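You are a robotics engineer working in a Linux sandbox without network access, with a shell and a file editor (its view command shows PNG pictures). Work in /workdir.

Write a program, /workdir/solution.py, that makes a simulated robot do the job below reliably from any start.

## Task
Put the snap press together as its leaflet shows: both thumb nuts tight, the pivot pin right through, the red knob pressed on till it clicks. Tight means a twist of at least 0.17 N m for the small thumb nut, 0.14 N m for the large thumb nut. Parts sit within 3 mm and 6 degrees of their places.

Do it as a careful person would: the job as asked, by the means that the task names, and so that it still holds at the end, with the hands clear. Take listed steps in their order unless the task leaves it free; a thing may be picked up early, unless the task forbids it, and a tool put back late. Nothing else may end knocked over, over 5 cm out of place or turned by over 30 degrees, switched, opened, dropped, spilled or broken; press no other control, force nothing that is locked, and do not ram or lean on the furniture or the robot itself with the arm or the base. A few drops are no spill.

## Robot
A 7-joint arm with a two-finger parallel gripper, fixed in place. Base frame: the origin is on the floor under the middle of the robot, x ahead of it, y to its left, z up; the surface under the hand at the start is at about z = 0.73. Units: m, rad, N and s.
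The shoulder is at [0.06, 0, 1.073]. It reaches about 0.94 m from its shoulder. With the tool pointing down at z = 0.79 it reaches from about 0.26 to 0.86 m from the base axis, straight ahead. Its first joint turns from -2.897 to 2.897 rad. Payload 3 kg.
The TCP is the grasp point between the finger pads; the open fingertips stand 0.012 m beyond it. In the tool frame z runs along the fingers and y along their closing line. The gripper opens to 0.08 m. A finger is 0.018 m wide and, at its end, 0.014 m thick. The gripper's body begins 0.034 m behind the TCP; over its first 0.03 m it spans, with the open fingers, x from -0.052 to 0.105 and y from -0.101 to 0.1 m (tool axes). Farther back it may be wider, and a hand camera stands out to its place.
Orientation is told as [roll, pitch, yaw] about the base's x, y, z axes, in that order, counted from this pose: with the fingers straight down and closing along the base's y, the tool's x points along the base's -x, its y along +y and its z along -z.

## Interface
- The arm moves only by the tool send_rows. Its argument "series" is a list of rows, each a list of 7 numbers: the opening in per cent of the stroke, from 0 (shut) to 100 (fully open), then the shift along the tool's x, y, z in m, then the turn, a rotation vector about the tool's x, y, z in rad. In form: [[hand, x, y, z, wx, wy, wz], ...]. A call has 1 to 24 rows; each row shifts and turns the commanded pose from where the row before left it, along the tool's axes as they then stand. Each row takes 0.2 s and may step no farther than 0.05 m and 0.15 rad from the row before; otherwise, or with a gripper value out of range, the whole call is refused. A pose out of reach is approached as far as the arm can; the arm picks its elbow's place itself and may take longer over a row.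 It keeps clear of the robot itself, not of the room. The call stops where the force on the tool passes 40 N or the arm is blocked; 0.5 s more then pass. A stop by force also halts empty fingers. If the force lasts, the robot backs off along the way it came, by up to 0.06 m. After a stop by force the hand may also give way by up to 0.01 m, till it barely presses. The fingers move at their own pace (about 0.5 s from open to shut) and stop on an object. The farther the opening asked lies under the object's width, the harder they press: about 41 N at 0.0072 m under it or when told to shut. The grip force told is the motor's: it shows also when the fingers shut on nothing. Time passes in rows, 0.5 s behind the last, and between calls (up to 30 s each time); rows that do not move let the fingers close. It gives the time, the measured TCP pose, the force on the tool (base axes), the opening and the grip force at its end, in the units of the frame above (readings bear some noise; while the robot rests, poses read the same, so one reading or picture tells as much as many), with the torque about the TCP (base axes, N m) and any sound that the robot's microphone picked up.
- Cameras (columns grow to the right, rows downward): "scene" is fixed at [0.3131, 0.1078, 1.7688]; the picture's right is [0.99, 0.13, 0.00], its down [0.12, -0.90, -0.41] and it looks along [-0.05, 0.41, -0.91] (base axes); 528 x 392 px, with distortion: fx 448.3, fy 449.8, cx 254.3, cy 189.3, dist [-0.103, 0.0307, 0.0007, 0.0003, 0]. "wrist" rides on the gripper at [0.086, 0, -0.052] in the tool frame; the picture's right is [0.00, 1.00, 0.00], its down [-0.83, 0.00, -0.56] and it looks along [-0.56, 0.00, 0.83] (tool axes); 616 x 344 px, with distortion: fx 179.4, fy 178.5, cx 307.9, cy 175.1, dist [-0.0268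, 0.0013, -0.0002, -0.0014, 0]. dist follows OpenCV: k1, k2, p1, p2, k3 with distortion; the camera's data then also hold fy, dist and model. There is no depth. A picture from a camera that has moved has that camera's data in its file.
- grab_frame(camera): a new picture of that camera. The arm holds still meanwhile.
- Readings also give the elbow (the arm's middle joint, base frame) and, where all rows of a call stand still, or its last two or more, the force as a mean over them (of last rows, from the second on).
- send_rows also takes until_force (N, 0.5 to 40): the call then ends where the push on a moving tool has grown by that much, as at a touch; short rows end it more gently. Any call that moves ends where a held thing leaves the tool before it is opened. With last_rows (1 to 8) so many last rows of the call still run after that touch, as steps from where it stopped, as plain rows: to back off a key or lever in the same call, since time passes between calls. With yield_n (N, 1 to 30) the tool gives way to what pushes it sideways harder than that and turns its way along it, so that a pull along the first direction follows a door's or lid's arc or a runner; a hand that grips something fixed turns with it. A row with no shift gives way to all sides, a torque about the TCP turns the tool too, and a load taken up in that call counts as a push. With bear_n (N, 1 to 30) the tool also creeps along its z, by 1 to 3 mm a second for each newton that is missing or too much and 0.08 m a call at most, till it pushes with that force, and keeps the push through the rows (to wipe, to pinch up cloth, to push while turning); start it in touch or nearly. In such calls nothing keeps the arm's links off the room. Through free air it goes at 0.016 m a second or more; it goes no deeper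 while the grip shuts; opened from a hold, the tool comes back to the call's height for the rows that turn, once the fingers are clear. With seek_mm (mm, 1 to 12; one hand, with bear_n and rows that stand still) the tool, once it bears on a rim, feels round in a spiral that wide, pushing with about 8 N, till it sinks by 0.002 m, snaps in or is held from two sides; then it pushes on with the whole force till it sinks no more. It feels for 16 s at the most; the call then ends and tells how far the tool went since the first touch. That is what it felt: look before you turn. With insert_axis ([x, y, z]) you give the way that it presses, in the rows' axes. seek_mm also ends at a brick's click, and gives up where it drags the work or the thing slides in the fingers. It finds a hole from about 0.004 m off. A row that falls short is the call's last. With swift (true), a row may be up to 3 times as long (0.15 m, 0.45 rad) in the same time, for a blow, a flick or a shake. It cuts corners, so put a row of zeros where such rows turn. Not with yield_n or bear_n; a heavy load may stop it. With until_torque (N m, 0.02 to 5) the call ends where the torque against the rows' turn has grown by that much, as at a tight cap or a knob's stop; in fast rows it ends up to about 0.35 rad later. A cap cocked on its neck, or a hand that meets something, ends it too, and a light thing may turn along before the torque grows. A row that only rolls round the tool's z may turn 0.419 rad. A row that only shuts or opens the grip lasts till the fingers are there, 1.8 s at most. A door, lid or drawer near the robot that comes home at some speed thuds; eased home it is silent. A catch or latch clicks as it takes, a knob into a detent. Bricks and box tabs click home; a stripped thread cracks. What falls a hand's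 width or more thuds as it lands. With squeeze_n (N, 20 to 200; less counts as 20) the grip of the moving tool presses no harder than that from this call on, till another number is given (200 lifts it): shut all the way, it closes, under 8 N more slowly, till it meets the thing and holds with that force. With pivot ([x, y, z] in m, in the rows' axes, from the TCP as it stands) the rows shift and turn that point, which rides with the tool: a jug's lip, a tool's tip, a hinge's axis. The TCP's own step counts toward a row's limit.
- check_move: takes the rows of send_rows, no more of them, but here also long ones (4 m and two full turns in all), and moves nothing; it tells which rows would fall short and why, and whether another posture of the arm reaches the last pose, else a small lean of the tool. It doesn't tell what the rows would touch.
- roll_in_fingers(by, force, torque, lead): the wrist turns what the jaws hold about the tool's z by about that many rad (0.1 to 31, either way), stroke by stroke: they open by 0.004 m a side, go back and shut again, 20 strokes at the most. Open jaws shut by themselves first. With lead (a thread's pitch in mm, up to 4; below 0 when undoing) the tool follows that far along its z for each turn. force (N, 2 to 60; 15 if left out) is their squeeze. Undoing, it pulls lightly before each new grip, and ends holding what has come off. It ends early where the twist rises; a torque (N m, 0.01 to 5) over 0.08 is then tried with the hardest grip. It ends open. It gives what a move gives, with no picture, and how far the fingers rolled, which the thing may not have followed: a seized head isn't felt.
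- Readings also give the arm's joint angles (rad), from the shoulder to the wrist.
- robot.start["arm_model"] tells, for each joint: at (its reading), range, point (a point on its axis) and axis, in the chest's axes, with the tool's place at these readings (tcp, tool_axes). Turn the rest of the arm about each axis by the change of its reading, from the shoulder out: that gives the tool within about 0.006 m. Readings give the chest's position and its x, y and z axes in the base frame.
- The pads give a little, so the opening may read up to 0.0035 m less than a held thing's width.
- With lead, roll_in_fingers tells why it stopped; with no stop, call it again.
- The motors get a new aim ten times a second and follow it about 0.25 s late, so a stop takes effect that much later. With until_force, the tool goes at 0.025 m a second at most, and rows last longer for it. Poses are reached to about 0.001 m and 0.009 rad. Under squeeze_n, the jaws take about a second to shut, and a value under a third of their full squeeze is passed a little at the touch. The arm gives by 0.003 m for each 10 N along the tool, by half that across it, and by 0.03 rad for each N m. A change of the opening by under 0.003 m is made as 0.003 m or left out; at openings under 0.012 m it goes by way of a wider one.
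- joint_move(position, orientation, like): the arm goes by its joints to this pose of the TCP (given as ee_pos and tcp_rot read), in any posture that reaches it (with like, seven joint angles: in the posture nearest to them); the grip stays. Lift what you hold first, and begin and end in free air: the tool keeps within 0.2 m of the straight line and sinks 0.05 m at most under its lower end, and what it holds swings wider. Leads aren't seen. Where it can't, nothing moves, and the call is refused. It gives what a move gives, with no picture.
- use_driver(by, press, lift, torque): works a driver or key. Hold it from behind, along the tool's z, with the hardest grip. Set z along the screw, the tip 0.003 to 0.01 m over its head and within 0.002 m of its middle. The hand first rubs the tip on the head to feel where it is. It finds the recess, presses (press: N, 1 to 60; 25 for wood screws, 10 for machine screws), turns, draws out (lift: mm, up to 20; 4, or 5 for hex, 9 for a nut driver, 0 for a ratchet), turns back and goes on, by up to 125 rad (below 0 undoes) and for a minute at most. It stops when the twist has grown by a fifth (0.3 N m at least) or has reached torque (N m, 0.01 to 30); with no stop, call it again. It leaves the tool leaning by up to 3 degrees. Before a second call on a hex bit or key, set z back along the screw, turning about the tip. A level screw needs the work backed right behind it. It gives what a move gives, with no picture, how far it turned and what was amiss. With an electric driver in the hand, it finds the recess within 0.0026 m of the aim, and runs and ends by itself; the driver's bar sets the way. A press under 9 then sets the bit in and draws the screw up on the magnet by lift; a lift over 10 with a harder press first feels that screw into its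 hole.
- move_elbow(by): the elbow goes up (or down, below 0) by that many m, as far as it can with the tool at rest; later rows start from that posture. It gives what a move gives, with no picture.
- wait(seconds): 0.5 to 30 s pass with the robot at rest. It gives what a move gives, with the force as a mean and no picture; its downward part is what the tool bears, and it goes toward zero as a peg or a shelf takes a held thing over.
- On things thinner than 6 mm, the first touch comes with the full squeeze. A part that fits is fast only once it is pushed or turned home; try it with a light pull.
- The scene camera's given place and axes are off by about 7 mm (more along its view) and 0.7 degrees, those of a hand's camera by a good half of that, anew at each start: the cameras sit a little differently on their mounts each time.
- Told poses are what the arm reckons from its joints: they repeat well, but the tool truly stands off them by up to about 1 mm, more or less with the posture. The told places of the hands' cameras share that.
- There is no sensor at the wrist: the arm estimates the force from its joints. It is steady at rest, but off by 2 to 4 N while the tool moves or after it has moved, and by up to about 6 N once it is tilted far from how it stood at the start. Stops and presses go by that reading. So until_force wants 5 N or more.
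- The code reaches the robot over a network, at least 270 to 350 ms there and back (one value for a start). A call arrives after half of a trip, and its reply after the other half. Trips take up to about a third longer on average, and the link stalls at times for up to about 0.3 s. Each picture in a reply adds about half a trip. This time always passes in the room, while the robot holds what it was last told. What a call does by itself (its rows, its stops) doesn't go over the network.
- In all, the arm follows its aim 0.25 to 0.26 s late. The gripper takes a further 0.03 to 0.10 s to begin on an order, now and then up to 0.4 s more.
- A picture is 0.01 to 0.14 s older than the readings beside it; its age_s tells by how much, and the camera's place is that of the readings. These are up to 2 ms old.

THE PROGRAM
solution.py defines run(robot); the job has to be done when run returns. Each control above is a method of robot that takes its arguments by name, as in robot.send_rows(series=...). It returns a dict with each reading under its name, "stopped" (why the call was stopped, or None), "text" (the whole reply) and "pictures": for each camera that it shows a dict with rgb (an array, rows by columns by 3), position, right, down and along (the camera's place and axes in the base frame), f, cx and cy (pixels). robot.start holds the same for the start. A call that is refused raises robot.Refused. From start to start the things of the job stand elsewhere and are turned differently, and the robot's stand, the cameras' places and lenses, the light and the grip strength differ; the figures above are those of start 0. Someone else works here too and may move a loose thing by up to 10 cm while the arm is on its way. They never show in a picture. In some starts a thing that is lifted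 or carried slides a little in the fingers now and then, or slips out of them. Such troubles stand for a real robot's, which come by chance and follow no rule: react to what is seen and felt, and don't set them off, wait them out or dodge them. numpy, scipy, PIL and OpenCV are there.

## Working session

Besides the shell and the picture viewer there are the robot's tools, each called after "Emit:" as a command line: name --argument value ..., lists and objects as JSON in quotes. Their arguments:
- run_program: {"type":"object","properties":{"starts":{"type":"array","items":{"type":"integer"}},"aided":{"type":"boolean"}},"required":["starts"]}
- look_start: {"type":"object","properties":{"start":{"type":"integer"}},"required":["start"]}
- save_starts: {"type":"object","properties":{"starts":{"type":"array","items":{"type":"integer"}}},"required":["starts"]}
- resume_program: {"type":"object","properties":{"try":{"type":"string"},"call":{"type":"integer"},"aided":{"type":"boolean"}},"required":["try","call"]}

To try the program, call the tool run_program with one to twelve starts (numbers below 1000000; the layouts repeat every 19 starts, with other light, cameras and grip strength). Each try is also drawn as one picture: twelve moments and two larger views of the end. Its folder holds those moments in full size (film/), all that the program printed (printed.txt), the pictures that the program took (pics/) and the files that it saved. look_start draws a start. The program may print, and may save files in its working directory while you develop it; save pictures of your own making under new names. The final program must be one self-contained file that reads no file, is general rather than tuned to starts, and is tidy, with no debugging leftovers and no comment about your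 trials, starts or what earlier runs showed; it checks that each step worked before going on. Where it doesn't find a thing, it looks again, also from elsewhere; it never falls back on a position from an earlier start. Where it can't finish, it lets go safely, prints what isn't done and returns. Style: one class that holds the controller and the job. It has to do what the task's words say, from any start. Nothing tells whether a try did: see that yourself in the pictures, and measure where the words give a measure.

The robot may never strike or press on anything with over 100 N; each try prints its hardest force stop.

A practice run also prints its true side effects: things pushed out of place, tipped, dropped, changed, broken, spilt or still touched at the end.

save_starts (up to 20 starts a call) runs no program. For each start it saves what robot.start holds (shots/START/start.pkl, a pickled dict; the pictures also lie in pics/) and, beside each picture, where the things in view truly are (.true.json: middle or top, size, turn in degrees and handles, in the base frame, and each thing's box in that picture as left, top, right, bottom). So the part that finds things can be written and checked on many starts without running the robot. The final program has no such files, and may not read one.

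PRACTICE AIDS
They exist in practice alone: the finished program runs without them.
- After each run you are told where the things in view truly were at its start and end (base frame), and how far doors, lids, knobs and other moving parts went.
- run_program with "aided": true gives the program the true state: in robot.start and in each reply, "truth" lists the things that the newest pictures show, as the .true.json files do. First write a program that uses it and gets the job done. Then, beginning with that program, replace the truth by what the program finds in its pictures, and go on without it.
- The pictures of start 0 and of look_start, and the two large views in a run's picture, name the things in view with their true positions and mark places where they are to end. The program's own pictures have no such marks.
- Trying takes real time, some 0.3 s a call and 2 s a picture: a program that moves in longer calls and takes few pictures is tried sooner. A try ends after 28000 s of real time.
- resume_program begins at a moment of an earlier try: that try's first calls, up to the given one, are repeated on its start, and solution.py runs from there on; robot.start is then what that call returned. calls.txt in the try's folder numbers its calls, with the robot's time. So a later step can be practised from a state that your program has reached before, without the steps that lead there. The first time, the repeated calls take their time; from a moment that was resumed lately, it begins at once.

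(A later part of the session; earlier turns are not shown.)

```bash
cd /workdir && sed -n 420,900p solution.py
```

```text
    points = edges[:, :3]
    pixels = project(view, apply(frame, points))
    runs = project(view, apply(frame, points + edges[:, 3:6] * edges[:, 14:])) - pixels
    return points, pixels, unit(runs[:, ::-1] * [-1, 1]), np.minimum(length(runs), 4)


def nearest_edges(view, pixels, normals, reach):
    """How far along each normal the picture has its likeliest edge, and how strong that is."""
    offsets = np.arange(-reach - 1, reach + 1.01, 0.5)
    across = pixels[:, None] + offsets[:, None] * normals[:, None]
    sideways = (normals[:, ::-1] * [0.7, -0.7])[:, None]
    profile = sum(cv2.remap(view.image, (across + side * sideways).astype(np.float32), None, cv2.INTER_CUBIC,
                            borderMode=cv2.BORDER_REPLICATE) for side in (-1, 0, 1)) / 3
    slope = length(profile[:, 2:] - profile[:, :-2])
    before, here, after, offsets = slope[:, :-2], slope[:, 1:-1], slope[:, 2:], offsets[2:-2]
    peaks = here * (here > before) * (here >= after)
    best = np.arange(len(pixels)), (peaks * np.exp(-(offsets / reach) ** 2)).argmax(1)
    fine = 0.25 * (before - after)[best] / np.minimum((before - 2 * here + after)[best], -1e-6)
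    return offsets[best[1]] + np.clip(fine, -0.5, 0.5), peaks[best]


def fit_edges(views, part, place, spreads, blockers=(), reaches=(4, 3, 2, 1.5, 1.5)):
    """Fits the part's edges to the pictures.

    place(values) gives the part's pose and the cameras' poses; spreads tells how far each value
    is expected from zero. Returns the values and the share of the outline that lies on an edge.
    """
    spreads = np.asarray(spreads, float)
    values, support = np.zeros(len(spreads)), 0.0
    for reach in reaches:
        frame, cameras = place(values)
        nudged = [place(values + 1e-5 * axis) for axis in np.eye(len(values))]
        found = []
        for i, view in enumerate(views):
            view.camera = cameras[i]
            points, pixels, normals, weights = outline(view, part, frame, blockers)
            if len(points):
                slopes = [((project(view, apply(other, points), moved[i]) - pixels) * normals).sum(1) / 1e-5
                          for other, moved in nudged]
                found.append(np.column_stack([*nearest_edges(view, pixels, normals, reach), weights, *slopes]))
        if not found:
            return values, 0.0
        found = np.vstack(found)
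        misses, strengths, weights, slopes = *found[:, :3].T, found[:, 3:]
        step = np.zeros(len(values))
        for _ in range(6):
            trust = weights * np.minimum(strengths / 25, 1) / (1 + ((misses - slopes @ step) * 4 / reach) ** 2)
            step = np.linalg.solve(slopes.T @ (slopes * trust[:, None]) + np.diag(spreads ** -2),
                                   slopes.T @ (trust * misses) - values / spreads ** 2)
        values = values + step
        support = weights @ ((abs(misses - slopes @ step) < 0.7) * np.minimum(strengths / 8, 1)) / (weights.sum() + 8)
    for view, camera in zip(views, place(values)[1]):
        view.camera = camera
    return values, support


def fit_pose(views, part, frame, spreads, known=(), reaches=(3, 2, 1.5, 1.5), axes=np.eye(3)):
    """The pose near frame that fits best; spreads are for shifts along the axes and turns about them."""
    cameras, middle = [view.camera for view in views], apply(frame, part.middle)

    def place(values):
        return pose(middle + axes @ values[:3], axes @ values[3:]) @ shifted(frame, -middle), cameras

    values, support = fit_edges(views, part, place, spreads, known, reaches)
    fitted = place(values)[0]
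    if part.round:
        fitted = fitted @ flat(0, 0, 0, -turn_of(invert(frame) @ fitted)[2])
    return fitted, support


def refit(view, part, frame, spreads, starts, known, axes, tip=0.0):
    """Like fit_pose, but it also starts from other poses, free to tip so much, in case one fits clearly better."""
    fitted, support = fit_pose([view], part, frame, spreads, known, (2, 1.5, 1.5), axes)
    wider = np.maximum(spreads, [*np.ptp([start[:3, 3] @ axes for start in starts], axis=0) / 5, 0, tip, 0])
    other, rival = max((fit_pose([view], part, start, wider, known, axes=axes) for start in starts), key=itemgetter(1))
    return (other, rival) if rival > support + 0.07 else (fitted, support)


def clues(view, part, known):
    """The evidence of the part's colours, less what the hand and the known things account for."""
    covered, maps = silhouette(view, known) > 0, {}
    for colour in set(part.coats):
        clue = evidence(view, colour)
        clue[covered] = np.maximum(clue[covered], 0)
        alike = silhouette(view, view.blockers + known, GREYS if colour in GREYS else [colour])
        maps[colour] = np.where(grown(alike, 1), 0, clue)
    return maps


def colour_fit(views, maps, part, frame):
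    """How much of the silhouette shows the part's colours, less how much of its border does."""
    sums, areas = np.zeros(2), np.full(2, 20.0)
    for view, colours in zip(views, maps):
        shown = np.max([np.where(silhouette(view, [(part, frame)], [colour]), clue, -2) for colour, clue in colours.items()], 0)
        inner = np.uint8(shown > -2)
        around = grown(inner, 4) > grown(inner, 1)
        sums += shown[inner > 0].sum(), np.maximum(colours[part.coats[0]][around], 0).sum()
        areas += abs(shown[inner > 0]).sum(), around.sum()
    return (sums / areas) @ [1, -1]


def resting(part, rest, spot, yaw):
    """The part's pose in one of its rests, with its middle over the spot on the ground."""
    frame = flat(0, 0, 0, yaw) @ rest
    return on_ground(part, shifted(frame, spot - apply(frame, part.middle)), spot[2])


def on_ground(part, frame, ground):
    return shifted(frame, UP * (ground - apply(frame, np.vstack(part.corners))[:, 2].min()))


def toppled(part, frame, ground):
    """The pose in which the part comes to rest if it is let go on the ground at this one."""
    up = frame[2, :3]
    spin = flat(0, 0, 0, np.arctan2(-up[1], -up[0]) if part.round else 0)
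    up = max((apply(spin, rest[2, :3]) for rest in part.rests), key=lambda other: other @ up)
    corners = apply(frame, np.vstack(part.corners))
    foot = corners[corners[:, 2] < corners[:, 2].min() + 0.0003].mean(0)
    turn = Rotation.align_vectors([UP], [frame[:3, :3] @ up])[0].as_matrix()
    return on_ground(part, pose(foot, turn) @ shifted(frame, -foot), ground)


def turned_over(part, frame):
    """The pose of a round part with its main body in the same place, but end for end."""
    middle = part.corners[0].mean(0)
    return frame @ pose(middle, (np.pi, 0, 0)) @ pose(-middle)


def at_rest(part, frame, ground):
    """Whether the part lies on level ground of this height in one of its rests."""
    return any(abs(rest[2, 2] - frame[2, 2]) < 0.08 and abs(apply(resting(part, rest, ground * UP, 0), part.middle)[2]
                                                           - apply(frame, part.middle)[2]) < 0.002 for rest in part.rests)


def agreement(votes):
    """The common verdict of the views' votes; a vote against counts twice."""
    votes = np.minimum(votes, 2 * votes)
    return votes.sum(0) / (np.maximum(abs(votes), abs(votes) > 0.1).sum(0) + 0.7)


def guesses(views, maps, part, rest, centre, span):
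    """Poses in this rest on the ground round the centre whose slices agree best with the views' colours."""
    step = np.clip(part.radius / 15, 0.0025, 0.005)
    half, size = int(span / step), int(part.radius / step) + 4
    frame = resting(part, rest, np.zeros(3), 0.0)
    layers = []
    top = apply(frame, np.vstack(part.corners))[:, 2].max()
    for height in (min(0.25 * top, 0.012), 0.55 * top, 0.93 * top):
        points = apply(invert(frame), level_grid(height * UP, size, step))
        inside = outside_by(part, points) < step / 4
        for colour in maps[0]:
            inner = np.float32(inside[part.coats == colour].any(0))
            if inner.any():
                votes = from_above(views, [each[colour] for each in maps], centre + height * UP, half + size, step)
                border = grown(inner, 3) - grown(inner, 1)
                layers.append((agreement(votes), inner - border * inner.sum() / border.sum() / 2))
    area = sum((stamp > 0).sum() for _, stamp in layers)
    best, turned = np.full((2, 2 * half + 1, 2 * half + 1), -1.0)
    for yaw in [0.0] if part.round and abs(rest[2, 2]) > 0.99 else np.arange(0, 2 * np.pi, 1.6 * step / part.radius):
        turn = cv2.getRotationMatrix2D((size, size), -np.degrees(yaw), 1)
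        scores = sum(cv2.matchTemplate(level, cv2.warpAffine(stamp, turn, stamp.shape), cv2.TM_CCORR)
                     for level, stamp in layers) / area
        turned[scores > best], best = yaw, np.maximum(best, scores)
    peaks = (best == grown(best, 2)) & (best > 0.3)
    return [(score, resting(part, rest, spot, yaw))
            for score, spot, yaw in zip(best[peaks], level_grid(centre, half, step)[peaks], turned[peaks])]


def colour_volume(views, maps, part, known, centre, half):
    """How well the views agree that each cell (x, y, z) over the ground shows one of the part's colours."""
    maps = [np.max(list(each.values()), 0) for each in maps]
    strict = [np.minimum(clue, np.max(list(clues(view, part, []).values()), 0)) for view, clue in zip(views, maps)]
    layers = []
    for height in np.arange(0, 0.18, CELL):
        layer = agreement(from_above(views, maps, centre + height * UP, half, CELL))
        points = level_grid(centre + height * UP, half, CELL)[layer > 0.25]
        if len(points):
            votes = [map_coordinates(clue, project(view, points).T[::-1], order=1) * in_sight(view, points, known)
                     for view, clue in zip(views, strict)]
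            layer[layer > 0.25] = agreement(np.array(votes))
        layers.append(np.maximum(layer * abs(layer), -0.2))
    return np.float32(layers).T


def climb(volume, part, seed):
    """Moves the part about from the seed, a cell, till it fills the volume best.

    Gives the (score, pose) pairs of the end, and of the part turned over there in all ways that score about as well.
    """
    random, corners = np.random.default_rng(0), np.vstack(part.corners)
    probes = random.uniform(corners.min(0) - 0.008, corners.max(0) + 0.008, (5000, 3))
    outside = outside_by(part, probes).min(0)
    centre = probes[outside < 0].mean(0)
    inner, outer = ((probes[among][:80] - centre) / CELL for among in (outside < -0.001, abs(outside - 0.006) < 0.002))
    arms = np.sqrt((inner ** 2).sum(1).mean() - (inner ** 2).mean(0))

    def rate(turns, cells):
        points = turns.as_matrix() @ np.vstack([inner, outer]).T + cells[..., None]
        shown = map_coordinates(volume, points.transpose(1, 0, 2), order=1, cval=-0.5)
        return shown[:, :len(inner)].mean(1) - 0.7 * np.maximum(shown[:, len(inner):], 0).mean(1)

    def improve(turns, cells, strides, nimble):
        scores = rate(turns, cells)
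        for stride in strides:
            kept = np.argsort(-scores)[:max(100, int(0.92 * len(scores)))]
            turns, cells, scores = turns[kept], cells[kept], scores[kept]
            turned = turns * Rotation.from_rotvec(random.normal(size=cells.shape) * stride / arms * nimble)
            moved = cells + random.normal(size=cells.shape) * stride
            rated = rate(turned, moved)
            better = rated > scores
            turns[better], cells[better], scores[better] = turned[better], moved[better], rated[better]
        return turns, cells, scores

    turns = Rotation.from_quat(random.normal(size=(1500, 4)))
    turns, cells, scores = improve(turns, seed - turns.apply(random.choice(inner, 1500)), np.geomspace(1.5, 0.2, 70), 1)
    flips = Rotation.create_group('I' if part.round else 'O')
    if part.round:
        flips = flips[np.unique(flips.apply(UP).round(3) + 0.0, axis=0, return_index=True)[1]]
    best = scores.argmax()
    turns, cells, scores = improve(turns[best] * flips, cells[[best] * len(flips)], np.geomspace(1, 0.2, 40), 0.1)
    return [(np.sqrt(score), pose(cell * CELL, turn) @ pose(-centre))
            for score, cell, turn in zip(scores, cells, turns.as_matrix()) if score > max(0.6 * scores.max(), 0.1)]


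def stray_guesses(views, maps, part, known, centre, span):
    """Poses at any tilt and height that agree with the views' colours; the best come first."""
    half = int(span / CELL)
    volume = colour_volume(views, maps, part, known, centre, half)
    contrast = gaussian_filter(np.maximum(volume, 0), 1.3) - gaussian_filter(np.maximum(volume, 0), 5)
    peaks = (contrast == maximum_filter(contrast, 11)) & (contrast > 0.02)
    seeds = np.argwhere(peaks)[np.argsort(-contrast[peaks])[:10]]
    return sorted(((score, shifted(frame, centre - np.array([half, half, 0]) * CELL))
                   for seed in seeds for score, frame in climb(volume, part, seed)), key=first, reverse=True)


def sunk_in(part, frame, known):
    """Whether the part would reach well into one of the known things."""
    return any((outside_by(other, apply(invert(place) @ frame, part.skin[::11])) < -0.004).mean(1).max() > 0.05
               for other, place in known)


def judge(views, maps, part, known, score, frame, spreads):
    """Fits a guess to the views that show it best; gives its merit and the fitted pose."""
    middle, skin = apply(frame, part.middle), apply(frame, part.skin[::23])
    order = np.argsort([length(view.camera[:3, 3] - middle) - in_sight(view, skin, known).mean() for view in views])[:4]
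    views, maps = [views[i] for i in order], [maps[i] for i in order]
    reaches = (6, 5, 4, 3, 2, 1.5) if part.radius > 0.04 else (4, 3, 3, 2, 2, 1.5) if spreads is ASKEW else (2, 2, 1.5)
    frame, support = fit_pose(views, part, frame, spreads, known, reaches)
    return score + 1.5 * support + 0.5 * colour_fit(views, maps, part, frame) - 0.1 * (spreads is not STANDING), frame


def search(views, part, known, areas, enough=SURE):
    """The merit of the likeliest pose of the part at rest on these (centre, span) areas, and that pose."""
    maps = [clues(view, part, known) for view in views]
    best = 0.0, None
    for number, rest in enumerate(part.rests):
        options = [(score - 0.4 * length(frame[:3, 3] - areas[0][0]), frame) for area in areas
                   for score, frame in guesses(views, maps, part, rest, *area)]
        options.sort(key=lambda option: -option[0])
        for score, frame in islice((option for option in options if not sunk_in(part, option[1], known)), 6):
            middle = apply(frame, part.middle)
            for yaw in [0] if part.round and abs(rest[2, 2]) > 0.99 else [0, np.pi]:
                start = flat(*middle, yaw) @ shifted(frame, -middle)
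                best = max(best, judge(views, maps, part, known, score, start, LYING if number else STANDING), key=first)
            if best[0] > enough:
                return best
    return best


def rummage(views, part, known, centre, span, seats=()):
    """Like search, for a part that may lean on other things, lie on top of them or sit at one of the seats."""
    maps, best = [clues(view, part, known) for view in views], (0.0, None)
    options = [(0.6, seat) for seat in seats]
    options += [option for option in stray_guesses(views, maps, part, known, centre, span) if not sunk_in(part, option[1], known)]
    for score, frame in options[:32]:
        best = max(best, (*judge(views, maps, part, known, score, frame, ASKEW), score), key=first)
    if best[0] and part.radius > 0.03:
        middle, score = best[1] @ pose(part.middle), best[2]
        along = np.eye(3)[np.ptp(part.skin, axis=0).argmax()]
        for by, over in product(np.linspace(-0.015, 0.015, 7), (0, np.pi)):
            frame = middle @ pose(by * along, (0, over, 0)) @ pose(-part.middle)
            best = max(best, judge(views, maps, part, known, score, frame, ASKEW), key=first)
    return best[:2]


def top_is_up(view, part, frame):
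    """Whether the upper face of a standing part shows its top's look: a step in brightness along the radius, or none."""
    inner, outer, contrast, on_top = part.mark
    radii = np.linspace(inner, outer, 16)
    points = np.array([circle(radius, part.skin[:, 2].max() / MM) for radius in radii]) * MM
    light = map_coordinates(view.tints[..., 2], project(view, apply(frame, points)).transpose(2, 0, 1)[::-1], order=1)
    steps = np.ptp(light - np.outer(radii, np.polyfit(radii, light, 1)[0]), axis=0)
    return (np.percentile(steps, 80) > contrast) == on_top


def strange_things(views, known, centre):
    """Points that no view shows as bare bench and that the known things don't explain."""
    maps = [np.where(grown(silhouette(view, view.blockers + known), 3), 0, -evidence(view, 'wood')) for view in views]
    points, standing = [], True
    for height in np.arange(0.005, 0.08, 0.012):
        votes = from_above(views, maps, centre + height * UP, 75, 0.008)
        standing = standing & (votes.sum(0) > 2.2) & (votes.min(0) > -0.5)
        points.append(level_grid(centre + height * UP, 75, 0.008)[standing])
    return np.vstack(points)


# ---------------------------------------------------------------- planning

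GAP = 0.010
STROKE = 0.08
OUT_OF_REACH = 50.0
ROUGH_DEPTHS = (0.008, 0.003, 1.2), (0.012, 0.003, -0.2), (0.02, 0.007, -0.4)
ROUGH_LEANS = np.radians([*product([0], (-40, -30, -20, -10, 0, 15, 30)), *product((-20, 20), (-15, 0, 15))])
MARGINS = 0.002, 0.004, 0.008, 0.014
FINGER_POINTS = np.vstack([thinned(FINGER.skin, 0.005), *FINGER.corners])
BODY_POINTS = np.vstack([thinned(PALM.skin, 0.009), *PALM.corners, thinned(WRIST.skin[WRIST.skin[:, 2] > -0.07], 0.008),
                         thinned(WRIST.skin, 0.025)])
HAND_POINTS = np.float32(np.vstack([FINGER_POINTS, FINGER_POINTS * [1, -1, 1], BODY_POINTS]))
HAND_SIDES = np.float32(np.repeat([0.5, -0.5, 0], [len(FINGER_POINTS)] * 2 + [len(BODY_POINTS)]))
HAND_CORNERS = HAND_POINTS[ConvexHull(HAND_POINTS).vertices]
BOWL = 0.07 * np.vstack([[-UP]] + [circle(np.sin(angle), -np.cos(angle), corners=corners)
                                   for angle, corners in ((0.45, 7), (0.9, 12), (1.4, 15))])
FOREARM = (0.07, 0), (-0.03, 0), (0.02, 0), (0.05, 0.08), (-0.01, 0.08), (0, 0.16)
SPINS = np.array([flat(0, 0, 0, angle) for angle in np.radians(np.arange(0, 360, 15))])


def hand_shapes(tool, opening):
    return [(PALM, tool)] + [(FINGER, tool @ flat(0, 0, 0, side) @ flat(0, opening / 2, 0)) for side in (0, np.pi)]


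def posture(tools):
    """With the elbow up: the wrist's centre, the forearm's direction and the way from the wrist to the tool's axis."""
    fingers = tools[..., :3, 2]
    flange = tools[..., :3, 3] - 0.207 * fingers - SHOULDER
    forearm = unit(flange * [1, 1, 0]) - UP / 2
    for _ in range(3):
        offset = unit(forearm - dot(forearm, fingers)[..., None] * fingers)
        wrist = flange - 0.088 * offset
        stretch = length(wrist)[..., None]
        dip = np.arccos(np.minimum((stretch ** 2 + 0.0476) / (0.7856 * stretch), 1)) + 0.21
        forearm = unit(wrist) * np.cos(dip) + unit(np.cross(wrist, np.cross(wrist, UP))) * np.sin(dip)
    return wrist + SHOULDER, forearm, offset


def wrist_roll(tools):
    """How far the last joint is from the middle of its range, counted like a heading."""
    offset, camera_side = posture(tools)[2], tools[..., :3, 0]
    return wrapped(np.arctan2(dot(np.cross(offset, camera_side), tools[..., :3, 2]), -dot(offset, camera_side)) - np.pi / 4)


def strain(tools):
    """A cost that grows as the arm nears the end of its reach or of its wrist's ranges."""
    wrist, forearm, _ = posture(tools)
    stretch, roll = length(wrist - SHOULDER), abs(wrist_roll(tools))
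    bend = np.arccos(np.clip(dot(forearm, tools[..., :3, 2]), -1, 1))
    backward = dot(np.cross(unit(np.cross(wrist - SHOULDER, UP)), forearm), tools[..., :3, 2])
    nearness = np.maximum([(stretch - 0.685) / 0.032, (0.3 - stretch) / 0.07, (roll - 2.3) / 0.42, (0.55 - bend) / 0.35,
                           (backward + 0.1) / 0.3], 0)
    return np.where(nearness > 1, OUT_OF_REACH, nearness ** 2 + 2 * nearness ** 8).sum(0) + 0.01 * roll


def tool_angles(tool):
    """The tool's lean (a level rotation vector) and its heading, counted on through the wrist's range."""
    axis = np.cross(tool[:3, 2], UP)
    lean = unit(axis) * np.arctan2(length(axis), -tool[2, 2])
    level = pose(turn=-lean)[:3, :3] @ tool[:3, :3] @ FINGERS_DOWN
    about = np.arctan2(tool[1, 3], tool[0, 3]) + np.pi / 4 + wrist_roll(tool)
    return lean, about + wrapped(np.arctan2(level[1, 0], level[0, 0]) - about)


def between(start, end, step, turn=0.14):
    """The tool's poses on the way, so far apart at the most; the heading keeps within the wrist's range."""
    (lean, heading), (last_lean, last_heading) = tool_angles(start), tool_angles(end)
    shift = end[:3, 3] - start[:3, 3]
    count = 1 + int(max(length(shift) / step, (abs(last_heading - heading) + length(last_lean - lean)) / turn))
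    return [tool_pose(start[:3, 3] + share * shift, heading + share * (last_heading - heading),
                      lean + share * (last_lean - lean)) for share in np.arange(1, count + 1) / count]


def arm_clouds(tools, openings):
    """Points all over the hand and under the wrist and the forearm, for each of these poses and openings."""
    tools = np.float32(tools)
    spread = HAND_SIDES[:, None] * (np.float32(openings)[..., None] * tools[:, :3, 1])[:, None]
    hand = HAND_POINTS @ tools[:, :3, :3].transpose(0, 2, 1) + tools[:, None, :3, 3] + spread
    wrist, forearm, offset = posture(tools)
    left = np.cross(offset, tools[:, :3, 2])
    centres = [wrist + 0.05 * offset] + [wrist + aside * left - back * forearm for aside, back in FOREARM]
    return np.hstack([hand] + [np.float32(centre[:, None] + BOWL) for centre in centres])


def make_relief(points, ground, margins):
    """For each sideways margin, a map of the heights of the points on the ground."""
    cell = margins[0] / 2
    rim = round(margins[-1] / cell) + 2
    low = points[:, :2].min(0) - rim * cell
    cells = np.round((points[:, :2] - low) / cell).astype(int)
    maps = [np.full(cells.max(0) + rim + 1, ground, np.float32)]
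    np.maximum.at(maps[0], tuple(cells.T), np.float32(points[:, 2]))
    for more in np.diff([0, *margins]):
        maps.append(cv2.dilate(maps[-1], cv2.getStructuringElement(cv2.MORPH_ELLIPSE, (2 * round(more / cell) + 1,) * 2)))
    return SimpleNamespace(low=np.float32(low - cell / 2), cell=cell, ground=ground, maps=maps[1:])


def headroom(clouds, relief):
    """For each of the relief's margins, how far each cloud of points stands over it."""
    size = relief.maps[0].shape
    rows, columns = (((clouds[..., i] - relief.low[i]) / relief.cell).astype(np.int32).clip(0, size[i] - 1) for i in (0, 1))
    index = rows * size[1] + columns
    return np.array([(clouds[..., 2] - heights.take(index)).min(1) for heights in relief.maps])


def station(part, frame, room):
    """For each hold of the part at this pose, the best pose of the tool, coming from above, and its cost.

    The room has a relief, walls and shunned poses. Only poses that may be the best are tested against it.
    """
    tools = (frame @ (SPINS if part.round else SPINS[:1]))[None] @ part.holds[:, None]
    lean = np.arccos(np.clip(-tools[..., 2, 2], -1, 1))
    costs = (lean / 0.5) ** 2 + (tools[..., 2, 1] / 0.2) ** 2 + OUT_OF_REACH * (lean > 1.15)
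    for other in room.shunned:
        costs += 2 * np.exp(-((tools - other)[..., :3, :] ** 2).sum(-2) @ [2, 2, 2, 400])
    likely = tools[costs < 8]
    grounded = (likely[:, 2, :3] @ HAND_CORNERS.T).min(1) + likely[:, 2, 3] < room.ground
    costs[costs < 8] += strain(likely) + OUT_OF_REACH * grounded
    costs[costs >= 8] = OUT_OF_REACH
    untested, own = costs < 8, make_relief(apply(frame, part.skin), room.ground, MARGINS[:1])
    while True:
        best = np.arange(len(costs)), costs.argmin(1)
        batch = tuple(index[untested[best]][:100] for index in best)
        if not len(batch[0]):
            return SimpleNamespace(frame=frame, tools=tools[best], costs=costs[best])
        clouds = arm_clouds(tools[batch], part.widths[batch[0]] + GAP)
        rooms = headroom(clouds, room)
        walled = (clouds[:, ::3] @ room.walls[:3] + room.walls[3]).min((1, 2)) < 0.03
        blocked = walled | (np.minimum(rooms[0], headroom(clouds, own)[0]) < 0.0007)
        costs[batch] += OUT_OF_REACH * blocked + [0.8, 0.4, 0.15] @ np.clip(1 - rooms[1:] / 0.003, 0, 1)
        untested[batch] = False


def carry(part, start, end, tips=1):
    """The best way to take the part from one station to another in one hold; it may arrive at so many of the TIPS."""
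    costs = part.costs + start.costs + end.costs[part.tipped[:tips]] + (TIPS[:tips, None] / 0.13) ** 2
    tip, best = np.unravel_index(costs.argmin(), costs.shape)
    hold = invert(start.frame) @ start.tools[best]
    return SimpleNamespace(cost=costs[tip, best], hold=hold, width=part.widths[best],
                           goal=end.tools[part.tipped[tip, best]] @ invert(hold))


def best_stop(part, start, stops, onward, tips=len(TIPS)):
    """The best way to one of the stations on the bench, given what the way on from each of them costs."""
    routes = [carry(part, start, stop, tips) for stop in stops]
    for route, more in zip(routes, onward):
        route.cost += more
    return min(routes, key=lambda route: route.cost)


def roughly_held(part, frame):
    """The part with holds all round its bulk, as it lies; they cost more far from its middle or with a pad's rim on a slope."""
    skin, holds = apply(frame, part.skin[::1 + len(part.skin) // 2000]), []
    middle, lengthwise = skin.mean(0), np.linalg.eigh(np.cov(skin[:, :2].T))[1][:, 1]
    for heading, (roll, pitch) in product(np.arctan2(*lengthwise[::-1]) + np.radians(np.arange(0, 360, 15)), ROUGH_LEANS):
        tool = tool_pose(middle, heading) @ pose(turn=(roll, 0, 0)) @ pose(turn=(0, pitch, 0))
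        points = apply(invert(tool), skin)
        for aside, (depth, past_middle, shallow) in product(np.linspace(-0.9, 0.9, 13) * part.radius, ROUGH_DEPTHS):
            slab = points[abs(points[:, 0] - aside) < 0.009]
            tip = min(slab[:, 2].min() + depth, slab[:, 2].mean() + past_middle) if len(slab) > 20 else -np.inf
            across, inner = (slab[(abs(slab[:, 0] - aside) < 0.009 - rim) & (slab[:, 2] < tip - rim), 1] for rim in (0, 0.003))
            if len(inner) and np.ptp(across) < STROKE - GAP:
                hold = tool @ flat(aside, (across.min() + across.max()) / 2, tip - FINGERTIP)
                overhang = (middle - apply(hold, FINGERTIP * UP))[:2]
                leverage = (0.55 * length(overhang) + 1.5 * abs(overhang @ tool[:2, 1])) / depth
                slope = max(np.ptp(across) - np.ptp(inner) - 0.001, 0)
                holds.append((invert(frame) @ hold, np.ptp(across), 70 * np.ptp(across) + 2000 * slope + leverage + shallow))
    rough = with_holds(part, holds)
    rough.round = False
    return rough


def dragging(part, start, room):
    """The best way to drag the part straight over the bench from a station to where it can be held better, if any."""
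    skin, routes = apply(start.frame, thinned(part.skin, 0.004)), []
```

```bash
cd /workdir && sed -n 900,1280p solution.py
```

```text
    skin, routes = apply(start.frame, thinned(part.skin, 0.004)), []
    for far, bearing in product((0.04, 0.06, 0.08, 0.12), np.radians(np.arange(0, 360, 15))):
        shift = far * flat(0, 0, 0, bearing)[:3, 0]
        steps = np.linspace(0.1, 1, 10)[:, None, None] * shift + 0.001 * UP
        rooms = headroom(skin + steps, room)
        if min(rooms[0].min(), rooms[2, 3:].min()) > 0:
            end = station(part, shifted(start.frame, shift), room)
            route, gain = carry(part, start, end), (part.costs + start.costs).min() - (part.costs + end.costs).min()
            hand = arm_clouds([start.frame @ route.hold], route.width + GAP)
            if gain > 0.5 and route.cost < OUT_OF_REACH and headroom(hand + steps, room)[0].min() > 0:
                routes.append((0.3 * route.cost - gain, route))
    return min(routes, key=first, default=(0, None))[1]


def peered_at(part):
    """The round part with poses of the open hand, as holds, from which the camera sees its top; near ones cost less."""
    top = part.skin[:, 2].max()
    return with_holds(part, [(tool_pose((0.086 - 0.6 * away, 0, top + 0.8 * away - 0.052), 0), STROKE - GAP, 60 * away)
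                             for away in np.arange(0.06, 0.2, 0.01)])


def rolling_over(part, frame):
    """The poses of a part as it rolls about its lower edge, from its side till it would drop onto its foot."""
    side = np.sign(frame[2, 1])
    edge = frame @ flat(0, -side * part.skin[:, 1].max(), 0)
    return [edge @ pose(turn=(-side * angle, 0, 0)) @ invert(edge) @ frame for angle in np.linspace(0, 1.26, 19)]


def rolling(part, frame, room):
    """The best way to roll a long part onto its foot, if it lies on its side at this pose."""
    if part.name not in ROLLED or abs(frame[2, 1]) < 0.995:
        return SimpleNamespace(cost=OUT_OF_REACH)
    part = ROLLED[part.name]
    return carry(part, *(station(part, stage, room) for stage in rolling_over(part, frame)[::18]))


def widest_stroke(place, opening, room):
    """The pose at this place from which the hand can roll farthest clockwise, and how far."""
    step = 0.02
    tools = np.array([tool_pose(place, heading) for heading in np.arctan2(place[1], place[0]) + np.arange(3.2, -1.7, -step)])
    free = headroom(arm_clouds(tools, opening), room)[0] > 0.0005
    runs = np.cumsum(free) - np.maximum.accumulate(np.cumsum(free) * ~free)
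    steps = min(runs.max() - 1, 140)
    return tools[runs.argmax() - (runs.max() + steps) // 2], steps * step


# ---------------------------------------------------------------- the job

BENCH = 0.73
PARKING = 2.5
SETBACKS, SAME_SETBACKS = 24, 6
TOO_FAR = 'out of reach'
YAWS = np.radians(np.arange(0, 360, 30))
NUT_HEIGHT = 0.018
SNUG, TIGHT = 0.26, 0.38
IN_STAND = 0.02
OVERTRAVEL = 0.012
SLIDES = 0, 2.5, 5, 7.5, 10
COLUMN_TOP = -0.072, 0, 0.08
PLATE_TOP = -0.05, 0.015, 0.014
WORK_AREA = -0.05, -0.05, 0
BEHIND_PIN = 0, 0, -0.0265
WALLS = np.array([(1, 0, 0, 0.56), (0, -1, 0, 0.37)])
SURVEY = ((0.22, -0.2, 0.22, 0, 0.2), (-0.04, -0.2, 0.22, 0, 0.2), (-0.3, -0.2, 0.22, 0, 0.2),
          (-0.06, 0, 0.17, -1.3, 0), (-0.04, 0, 0.17, 0, 0), (-0.06, 0, 0.17, 1.57, 0),
          (-0.3, -0.08, 0.24, 2.9, -0.4), (-0.04, -0.08, 0.24, 2.9, -0.4), (0.22, -0.08, 0.24, 2.8, -0.4))


class PressBuilder:
    """Finds the parts with the cameras and fits them one by one. A setback is a RuntimeError."""

    def __init__(self, robot):
        self.robot = robot
        self.clicked = False
        self.take_in(robot.start)
        self.mount = invert(self.tool) @ make_view(robot.start['pictures']['wrist']).camera
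        self.command, self.opening = self.tool, STROKE
        self.ground = BENCH
        self.things, self.hints = {}, {}
        self.fitted, self.fastened, self.shunned, self.strayed = [BASE.name], [], [], set()
        self.clutter = np.zeros((0, 3))
        self.held = self.held_width = self.in_hand = self.origin = None

    # ------------------------------------------------------------ what is where

    def place_of(self, part):
        return self.things[part.name][1]

    def note(self, part, frame):
        self.things[part.name] = part, frame

    def lose(self, part, near, why):
        """Forgets where the part is, but for a hint, and gives the setback; the steps from its own on are to do again."""
        self.things.pop(part.name, None)
        self.hints[part.name] = near
        self.strayed.add(part.name)
        if part.name in self.fitted:
            del self.fitted[self.fitted.index(part.name):]
            self.fastened = [name for name in self.fastened if name in self.fitted]
        return RuntimeError(f'the {part.name} {why}')

    def others(self, *parts):
        return [(other, frame) for other, frame in self.things.values() if all(other is not part for part in parts)]

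    def seat_of(self, part):
        return (self.place_of(part.on) if part.on.name in self.fitted else self.seat_of(part.on)) @ part.seat

    def loose(self):
        return [part for part in LEAFLET_ORDER if part.name in self.things and part.name not in self.fitted]

    def is_due(self, part):
        return part is LEAFLET_ORDER[len(self.fitted) - 1]

    def is_seated(self, part):
        offset = invert(self.seat_of(part)) @ self.place_of(part)
        askew = 1 - offset[2, 2] if part.round else 3 - np.trace(offset[:3, :3])
        return self.is_due(part) and length(offset[:3, 3]) < part.slack and askew < 0.005

    def obstacles(self, *without):
        return np.vstack([self.clutter] + [apply(frame, part.skin) for part, frame in self.others(*without)])

    def room(self, obstacles):
        relief = make_relief(obstacles, self.ground, MARGINS)
        return SimpleNamespace(walls=(WALLS @ invert(self.place_of(BASE))).T, shunned=self.shunned, **vars(relief))

    # ------------------------------------------------------------ moving

    def take_in(self, reply):
        self.tool = pose(reply['ee_pos'], Rotation.from_euler('xyz', reply['tcp_rot']).as_matrix() @ FINGERS_DOWN)
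        self.width, self.force = reply['width'], np.array(reply['contact_force'])
        self.clicked |= any(line.startswith('heard') and 'snap' in line for line in reply.get('text', '').splitlines())
        return reply

    def follow(self, poses, openings=None, **options):
        """Takes the tool through the poses; tells why it stopped on the way, if it did."""
        hands = 100 * np.array(openings or [self.opening] * len(poses)) / STROKE
        for first in range(0, len(poses), 24):
            path = [self.command] + poses[first:first + 24]
            steps = [invert(before) @ after for before, after in zip(path, path[1:])]
            rows = [np.r_[hand, step[:3, 3], turn_of(step)].round(9).tolist() for hand, step in zip(hands[first:], steps)]
            reply = self.take_in(self.robot.send_rows(series=rows, **options))
            stopped = reply['stopped'] or (TOO_FAR if TOO_FAR in reply['text'] else None)
            self.command = self.tool if stopped or 'bear_n' in options else path[-1]
            self.check_hold()
            if stopped:
                return stopped
        return None

    def check_hold(self):
        if self.held and self.width < self.held_width - 0.003:
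            part, self.held = self.held, None
            raise self.lose(part, apply(self.tool @ self.in_hand, part.middle), 'slipped out of the fingers')

    def set_fingers(self, opening):
        self.opening = min(opening, STROKE)
        self.follow([self.command] * 3)

    def sail(self, poses):
        """Takes the tool through poses in free air; if it meets something, it backs off the way it came."""
        way = [self.command] + poses
        stopped = self.follow(poses)
        if stopped:
            self.shunned.append(poses[-1])
            reached = np.argmin([length((tool - self.tool)[:3].ravel() * np.tile([1, 1, 1, 5], 3)) for tool in way])
            self.follow(between(self.command, way[max(reached - 3, 0)], 0.015))
            raise RuntimeError(f'the way is blocked: {stopped}')

    def glide(self, target):
        self.sail(between(self.command, target, 0.015))

    def safe_heights(self, poses):
        """For each of these poses, the height of the tool at which the arm and its load clear all that may be near."""
        poses = np.array(poses)
        clouds = np.hstack([arm_clouds(poses, opening) for opening in (self.width, self.opening)])
        if self.held:
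            load = apply(self.in_hand, thinned(self.held.skin, 0.006))
            clouds = np.hstack([clouds, [apply(tool, load) for tool in poses]])
        unsure = [apply(self.seat_of(part), part.skin) for part in LEAFLET_ORDER if part.name in self.strayed and self.is_due(part)]
        relief = make_relief(np.vstack([self.obstacles(), *unsure, self.ground * UP]), self.ground + 0.015, (0.006, 0.018))
        return poses[:, 2, 3] - headroom(clouds, relief)[1] + 0.02

    def travel(self, target):
        """Goes to the target in one low arch over all that stands on the way."""
        way = [self.command] + between(self.command, target, 0.02)
        heights = np.maximum(self.safe_heights(way), [tool[2, 3] for tool in way])
        heights = np.minimum(np.maximum.accumulate(heights), np.maximum.accumulate(heights[::-1])[::-1])
        heights = (heights - 0.025 * abs(np.subtract.outer(*[range(len(way))] * 2))).max(1)
        arch = [shifted(tool, UP * (height - tool[2, 3])) for tool, height in zip(way, heights)]
        self.sail(between(self.command, arch[0], 0.025) + arch + arch[-1:] + between(arch[-1], target, 0.025))

    def advance(self, target, step, force, beyond=0.0):
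        """Goes straight to the target, and so far beyond, till something is touched; gives the way left to it."""
        way = unit(target[:3, 3] - self.command[:3, 3])
        if self.follow(between(self.command, shifted(target, beyond * way), step), until_force=force) == TOO_FAR:
            raise RuntimeError(f'the way is blocked: {TOO_FAR}')
        return (target[:3, 3] - self.tool[:3, 3]) @ way

    def nudge(self, by, step=0.015):
        self.follow(between(self.command, shifted(self.command, by), step))

    # ------------------------------------------------------------ looking

    def look(self):
        """A picture from the hand at rest; the reading also corrects the reckoned command."""
        self.take_in(self.robot.wait(seconds=0.5))
        self.check_hold()
        miss = invert(self.command) @ self.tool
        self.command = self.command @ pose(miss[:3, 3] / 2, turn_of(miss) / 2)
        view = make_view(self.robot.grab_frame(camera='wrist')['pictures']['wrist'])
        view.tool, view.camera, view.blockers = self.tool, self.tool @ self.mount, hand_shapes(self.tool, self.width)
        return view

    def look_from(self, tool):
        """A picture from this pose, or from as near to it as the hand can come."""
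        self.opening = STROKE
        with suppress(RuntimeError):
            self.travel(shifted(tool, UP * max(0, self.safe_heights([tool])[0] - tool[2, 3])))
        return self.look()

    def look_over(self, press):
        heading = turn_of(press)[2] + np.pi / 2
        return [self.look_from(tool_pose(apply(press, (x, y, z)), heading + turn, -lean * press[:3, 0]))
                for x, y, z, turn, lean in SURVEY]

    def look_round(self, spot):
        """Close pictures of a spot from three sides, from within reach and clear of the walls."""
        for wall in WALLS @ invert(self.place_of(BASE)):
            spot = spot + wall[:3] * max(0.18 - wall[:3] @ spot - wall[3], 0)
        offset = (spot - SHOULDER) * [1, 1, 0]
        above = np.append(SHOULDER[:2], self.ground + 0.14) + unit(offset) * np.clip(length(offset), 0.36, 0.72)
        return [self.look_from(tool_pose(above, np.arctan2(above[1], above[0]) + turn)) for turn in (-1.1, 0.9, 2.9)]

    def find_base(self):
        """The rough pose of the base, from the scene camera or else from the hand's camera."""
        scene = make_view(self.robot.grab_frame(camera='scene')['pictures']['scene'])
        merit, frame = search([scene], BASE, [], [(np.array([0.4, 0, BENCH]), 0.85)])
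        for bearing in (0, 0.5, 1, -0.5, -1):
            if merit < LIKELY:
                ahead = flat(0, 0, BENCH, bearing)
                view = self.look_from(tool_pose(apply(ahead, (0.48, 0, 0.3)), bearing, -0.2 * ahead[:3, 1]))
                merit, frame = search([view], BASE, [], [(apply(ahead, (0.65, 0, 0)), 0.3)])
        if merit < LIKELY:
            raise RuntimeError('the base of the press is not in sight')
        return frame

    def feel_height(self, press):
        """Touches the top of the column with the fingertips; gives how much higher it is than it looked."""
        touch = tool_pose(apply(press, COLUMN_TOP) + FINGERTIP * UP, turn_of(press)[2] + np.pi)
        self.opening = 0.012
        self.travel(shifted(touch, 0.07 * UP))
        self.advance(shifted(touch, 0.006 * UP), 0.005, 7)
        higher = self.advance(touch, 0.0007, 6, 0.008)
        self.nudge(0.07 * UP)
        return higher if abs(higher) < 0.006 else 0.0

    def measure_base(self, views, guess):
        """Fits the base, at the guess's height, and the camera's mount together; gives both and the support."""
        guess = flat(*guess[:3, 3], turn_of(guess)[2])

        def place(values):
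            return guess @ pose(values[:3], values[3:6]), [view.tool @ self.mount @ pose(values[6:9], values[9:]) for view in views]

        values, support = fit_edges(views, BASE, place, [0.01, 0.01, 1e-5, 0.003, 0.003, 0.05] + [0.004] * 3 + [0.01] * 3,
                                    reaches=(16, 12, 9, 6, 4, 3, 2, 1.5, 1.5))
        return place(values)[0], self.mount @ pose(values[6:9], values[9:]), support

    def survey(self):
        """Measures the base and the camera's mount, then looks for all the rest."""
        guess = self.find_base()
        views = self.look_over(guess)
        _, other = search(views, BASE, [], [(np.append(apply(guess, BASE.middle)[:2], BENCH), 0.2)])
        press, _, support = max((self.measure_base(views, shifted(frame, UP * (BENCH - frame[2, 3])))
                                 for frame in (guess, other) if frame is not None), key=lambda fit: fit[2])
        if support < 0.55:
            raise RuntimeError('the base of the press is not where it seemed to be')
        press, self.mount, _ = self.measure_base(views, shifted(press, UP * self.feel_height(press)))
        self.ground = press[2, 3] - 0.0005
        self.note(BASE, press)
        self.note(LEAFLET, max((fit_pose(views, LEAFLET, press @ flat(along, 0, 0), UNSURE, self.others(), (12, 8, 5, 3, 2))
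                                for along in np.arange(-0.06, 0.17, 0.03)), key=itemgetter(1))[0])
        for part in SEARCH_ORDER:
            self.spot(part, views, apply(press, WORK_AREA), 0.46, PROBABLE, SURE)
        self.clutter = strange_things(views, self.others(), np.append(apply(press, WORK_AREA)[:2], self.ground))
        self.explain_clutter()

    def explain_clutter(self):
        known = np.vstack([apply(frame, part.skin[::5]) for part, frame in self.others()])
        self.clutter = self.clutter[cKDTree(known[:, :2]).query(self.clutter[:, :2])[0] > 0.02]

    def spot(self, part, views, centre, span, needed, enough=np.inf):
        """Searches the views for the part round the centre and on the press; a doubtful find is only a hint."""
        centre, known = np.append(centre[:2], self.ground), self.others(part, part is PIN and STAND)
        areas = [(centre, span), (apply(self.place_of(BASE), PLATE_TOP), 0.1)]
        if part is PIN:
            areas.append((centre + IN_STAND * UP, span))
        merit, frame = search(views, part, known, areas, enough)
        if merit < enough:
            seats = [shifted(seat, seat[:3, :3] @ part.out * part.entry * share)
                     for seat in [self.seat_of(part)] for share in (0, 0.5) if self.is_due(part)]
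            merit, frame = max((merit, frame), rummage(views, part, known, centre, min(span, 0.3), seats), key=first)
        if merit >= needed:
            self.note(part, frame)
            if part is PIN and at_rest(part, frame, self.ground + IN_STAND) and abs(frame[2, 2]) < 0.1:
                self.note(STAND, flat(*frame[:2, 3], self.ground, np.arctan2(-frame[0, 2], frame[1, 2])))
        elif merit > 0:
            self.hints[part.name] = apply(frame, part.middle)

    def review(self, views, centre):
        """Forgets the loose parts near the centre that the views show to be gone."""
        for part in self.loose():
            frame, known = self.place_of(part), self.others(part)
            if length(frame[:3, 3] - centre) < 0.2 and colour_fit(views, [clues(view, part, known) for view in views], part, frame) < -0.1:
                self.lose(part, apply(frame, part.middle), 'has been moved')

    def find(self, part):
        """Looks for a missing part: from close by where there is a hint of it, and all over the bench."""
        views = []
        for close, needed in (True, PROBABLE), (False, PROBABLE), (True, LIKELY):
            centre = self.hints.pop(part.name, None) if close else apply(self.place_of(BASE), WORK_AREA)
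            if centre is not None:
                views += self.look_round(centre) if close else self.look_over(self.place_of(BASE))
                self.review(views, centre)
                self.spot(part, views, centre, 0.2 if close else 0.6, needed)
            if part.name in self.things:
                self.explain_clutter()
                return
        raise RuntimeError(f'the {part.name} is not in sight')

    def find_missing(self):
        while missing := [part for part in SEARCH_ORDER if part.name not in self.things]:
            self.find(missing[0])

    def track(self, part, views):
        """Corrects the pose of a loose part from close by."""
        frame, known = self.place_of(part), self.others(part)
        frame, support = fit_pose(views, part, frame, STANDING if frame[2, 2] > 0.998 else STILL, known, (4, 3, 2, 1.5, 1.5))
        if support + max(colour_fit(views[-1:], [clues(views[-1], part, known)], part, frame), 0) < 0.6:
            raise self.lose(part, apply(frame, part.middle), 'is not where it was')
        self.note(part, frame)
        return frame

    def register(self, view):
        """Shifts the view's camera till the base fits; gives the arm's error at this posture."""
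        camera, press, known = view.camera, self.place_of(BASE), self.others(BASE)
        if self.held:
            known.append((self.held, self.tool @ self.in_hand))
        return -fit_edges([view], BASE, lambda by: (press, [shifted(camera, by)]), (0.001, 0.001, 0.0004), known, (3, 2, 1.5))[0]

    def measure_hold(self, view):
        """Measures how the held part sits in the fingers; a slide down counts only if it is clearly seen."""
        before = self.tool @ self.in_hand
        slid = [shifted(before, -by * MM * UP) for by in (-2.5, *SLIDES)]
        frame, support = refit(view, self.held, before, GRIPPED, slid, self.others(), self.tool[:3, :3], 0.02)
        if support > 0.55 or length((frame - before)[:3, 3]) < 0.0025:
            self.in_hand = invert(self.tool) @ frame

    def aim(self, part, spin):
        """Measures the held part and its seat in one picture; gives the pose of the tool with the part there."""
        view = self.look()
        self.measure_hold(view)
        error, frame = self.register(view), self.place_of(part.on)
        known = self.others(part.on) + [(part, self.tool @ self.in_hand)]
        if part.on is not BASE:
            frame, _ = fit_pose([view], part.on, frame, part.on.play, known, (4, 3, 2, 1.5, 1.5), frame[:3, :3])
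        if part.on is LEVER:
            frame, _ = refit(view, LEVER, frame, LEVER.play, self.swung_lever(), known, frame[:3, :3])
        return shifted(frame @ part.seat @ spin @ invert(self.in_hand), error + part.hover * UP)

    def swung_lever(self):
        return [self.seat_of(LEVER) @ flat(0, 0, 0, swing) for swing in (-0.045, -0.025, 0.025, 0.045)]

    def look_beside(self, part):
        """A picture of the part's seat from the front of the press."""
        return self.look_from(tool_pose(apply(self.seat_of(part), part.middle) + 0.05 * UP, turn_of(self.place_of(BASE))[2] + np.pi / 2))

    def inspect(self, part, view):
        """Checks that the part is on its seat; gives how far out it stands, and the arm's sideways error."""
        seat, known = self.seat_of(part), self.others(part)
        error = self.register(view)
        if part.round:
            seat = seat @ flat(0, 0, 0, turn_of(invert(seat) @ self.place_of(part))[2])
```

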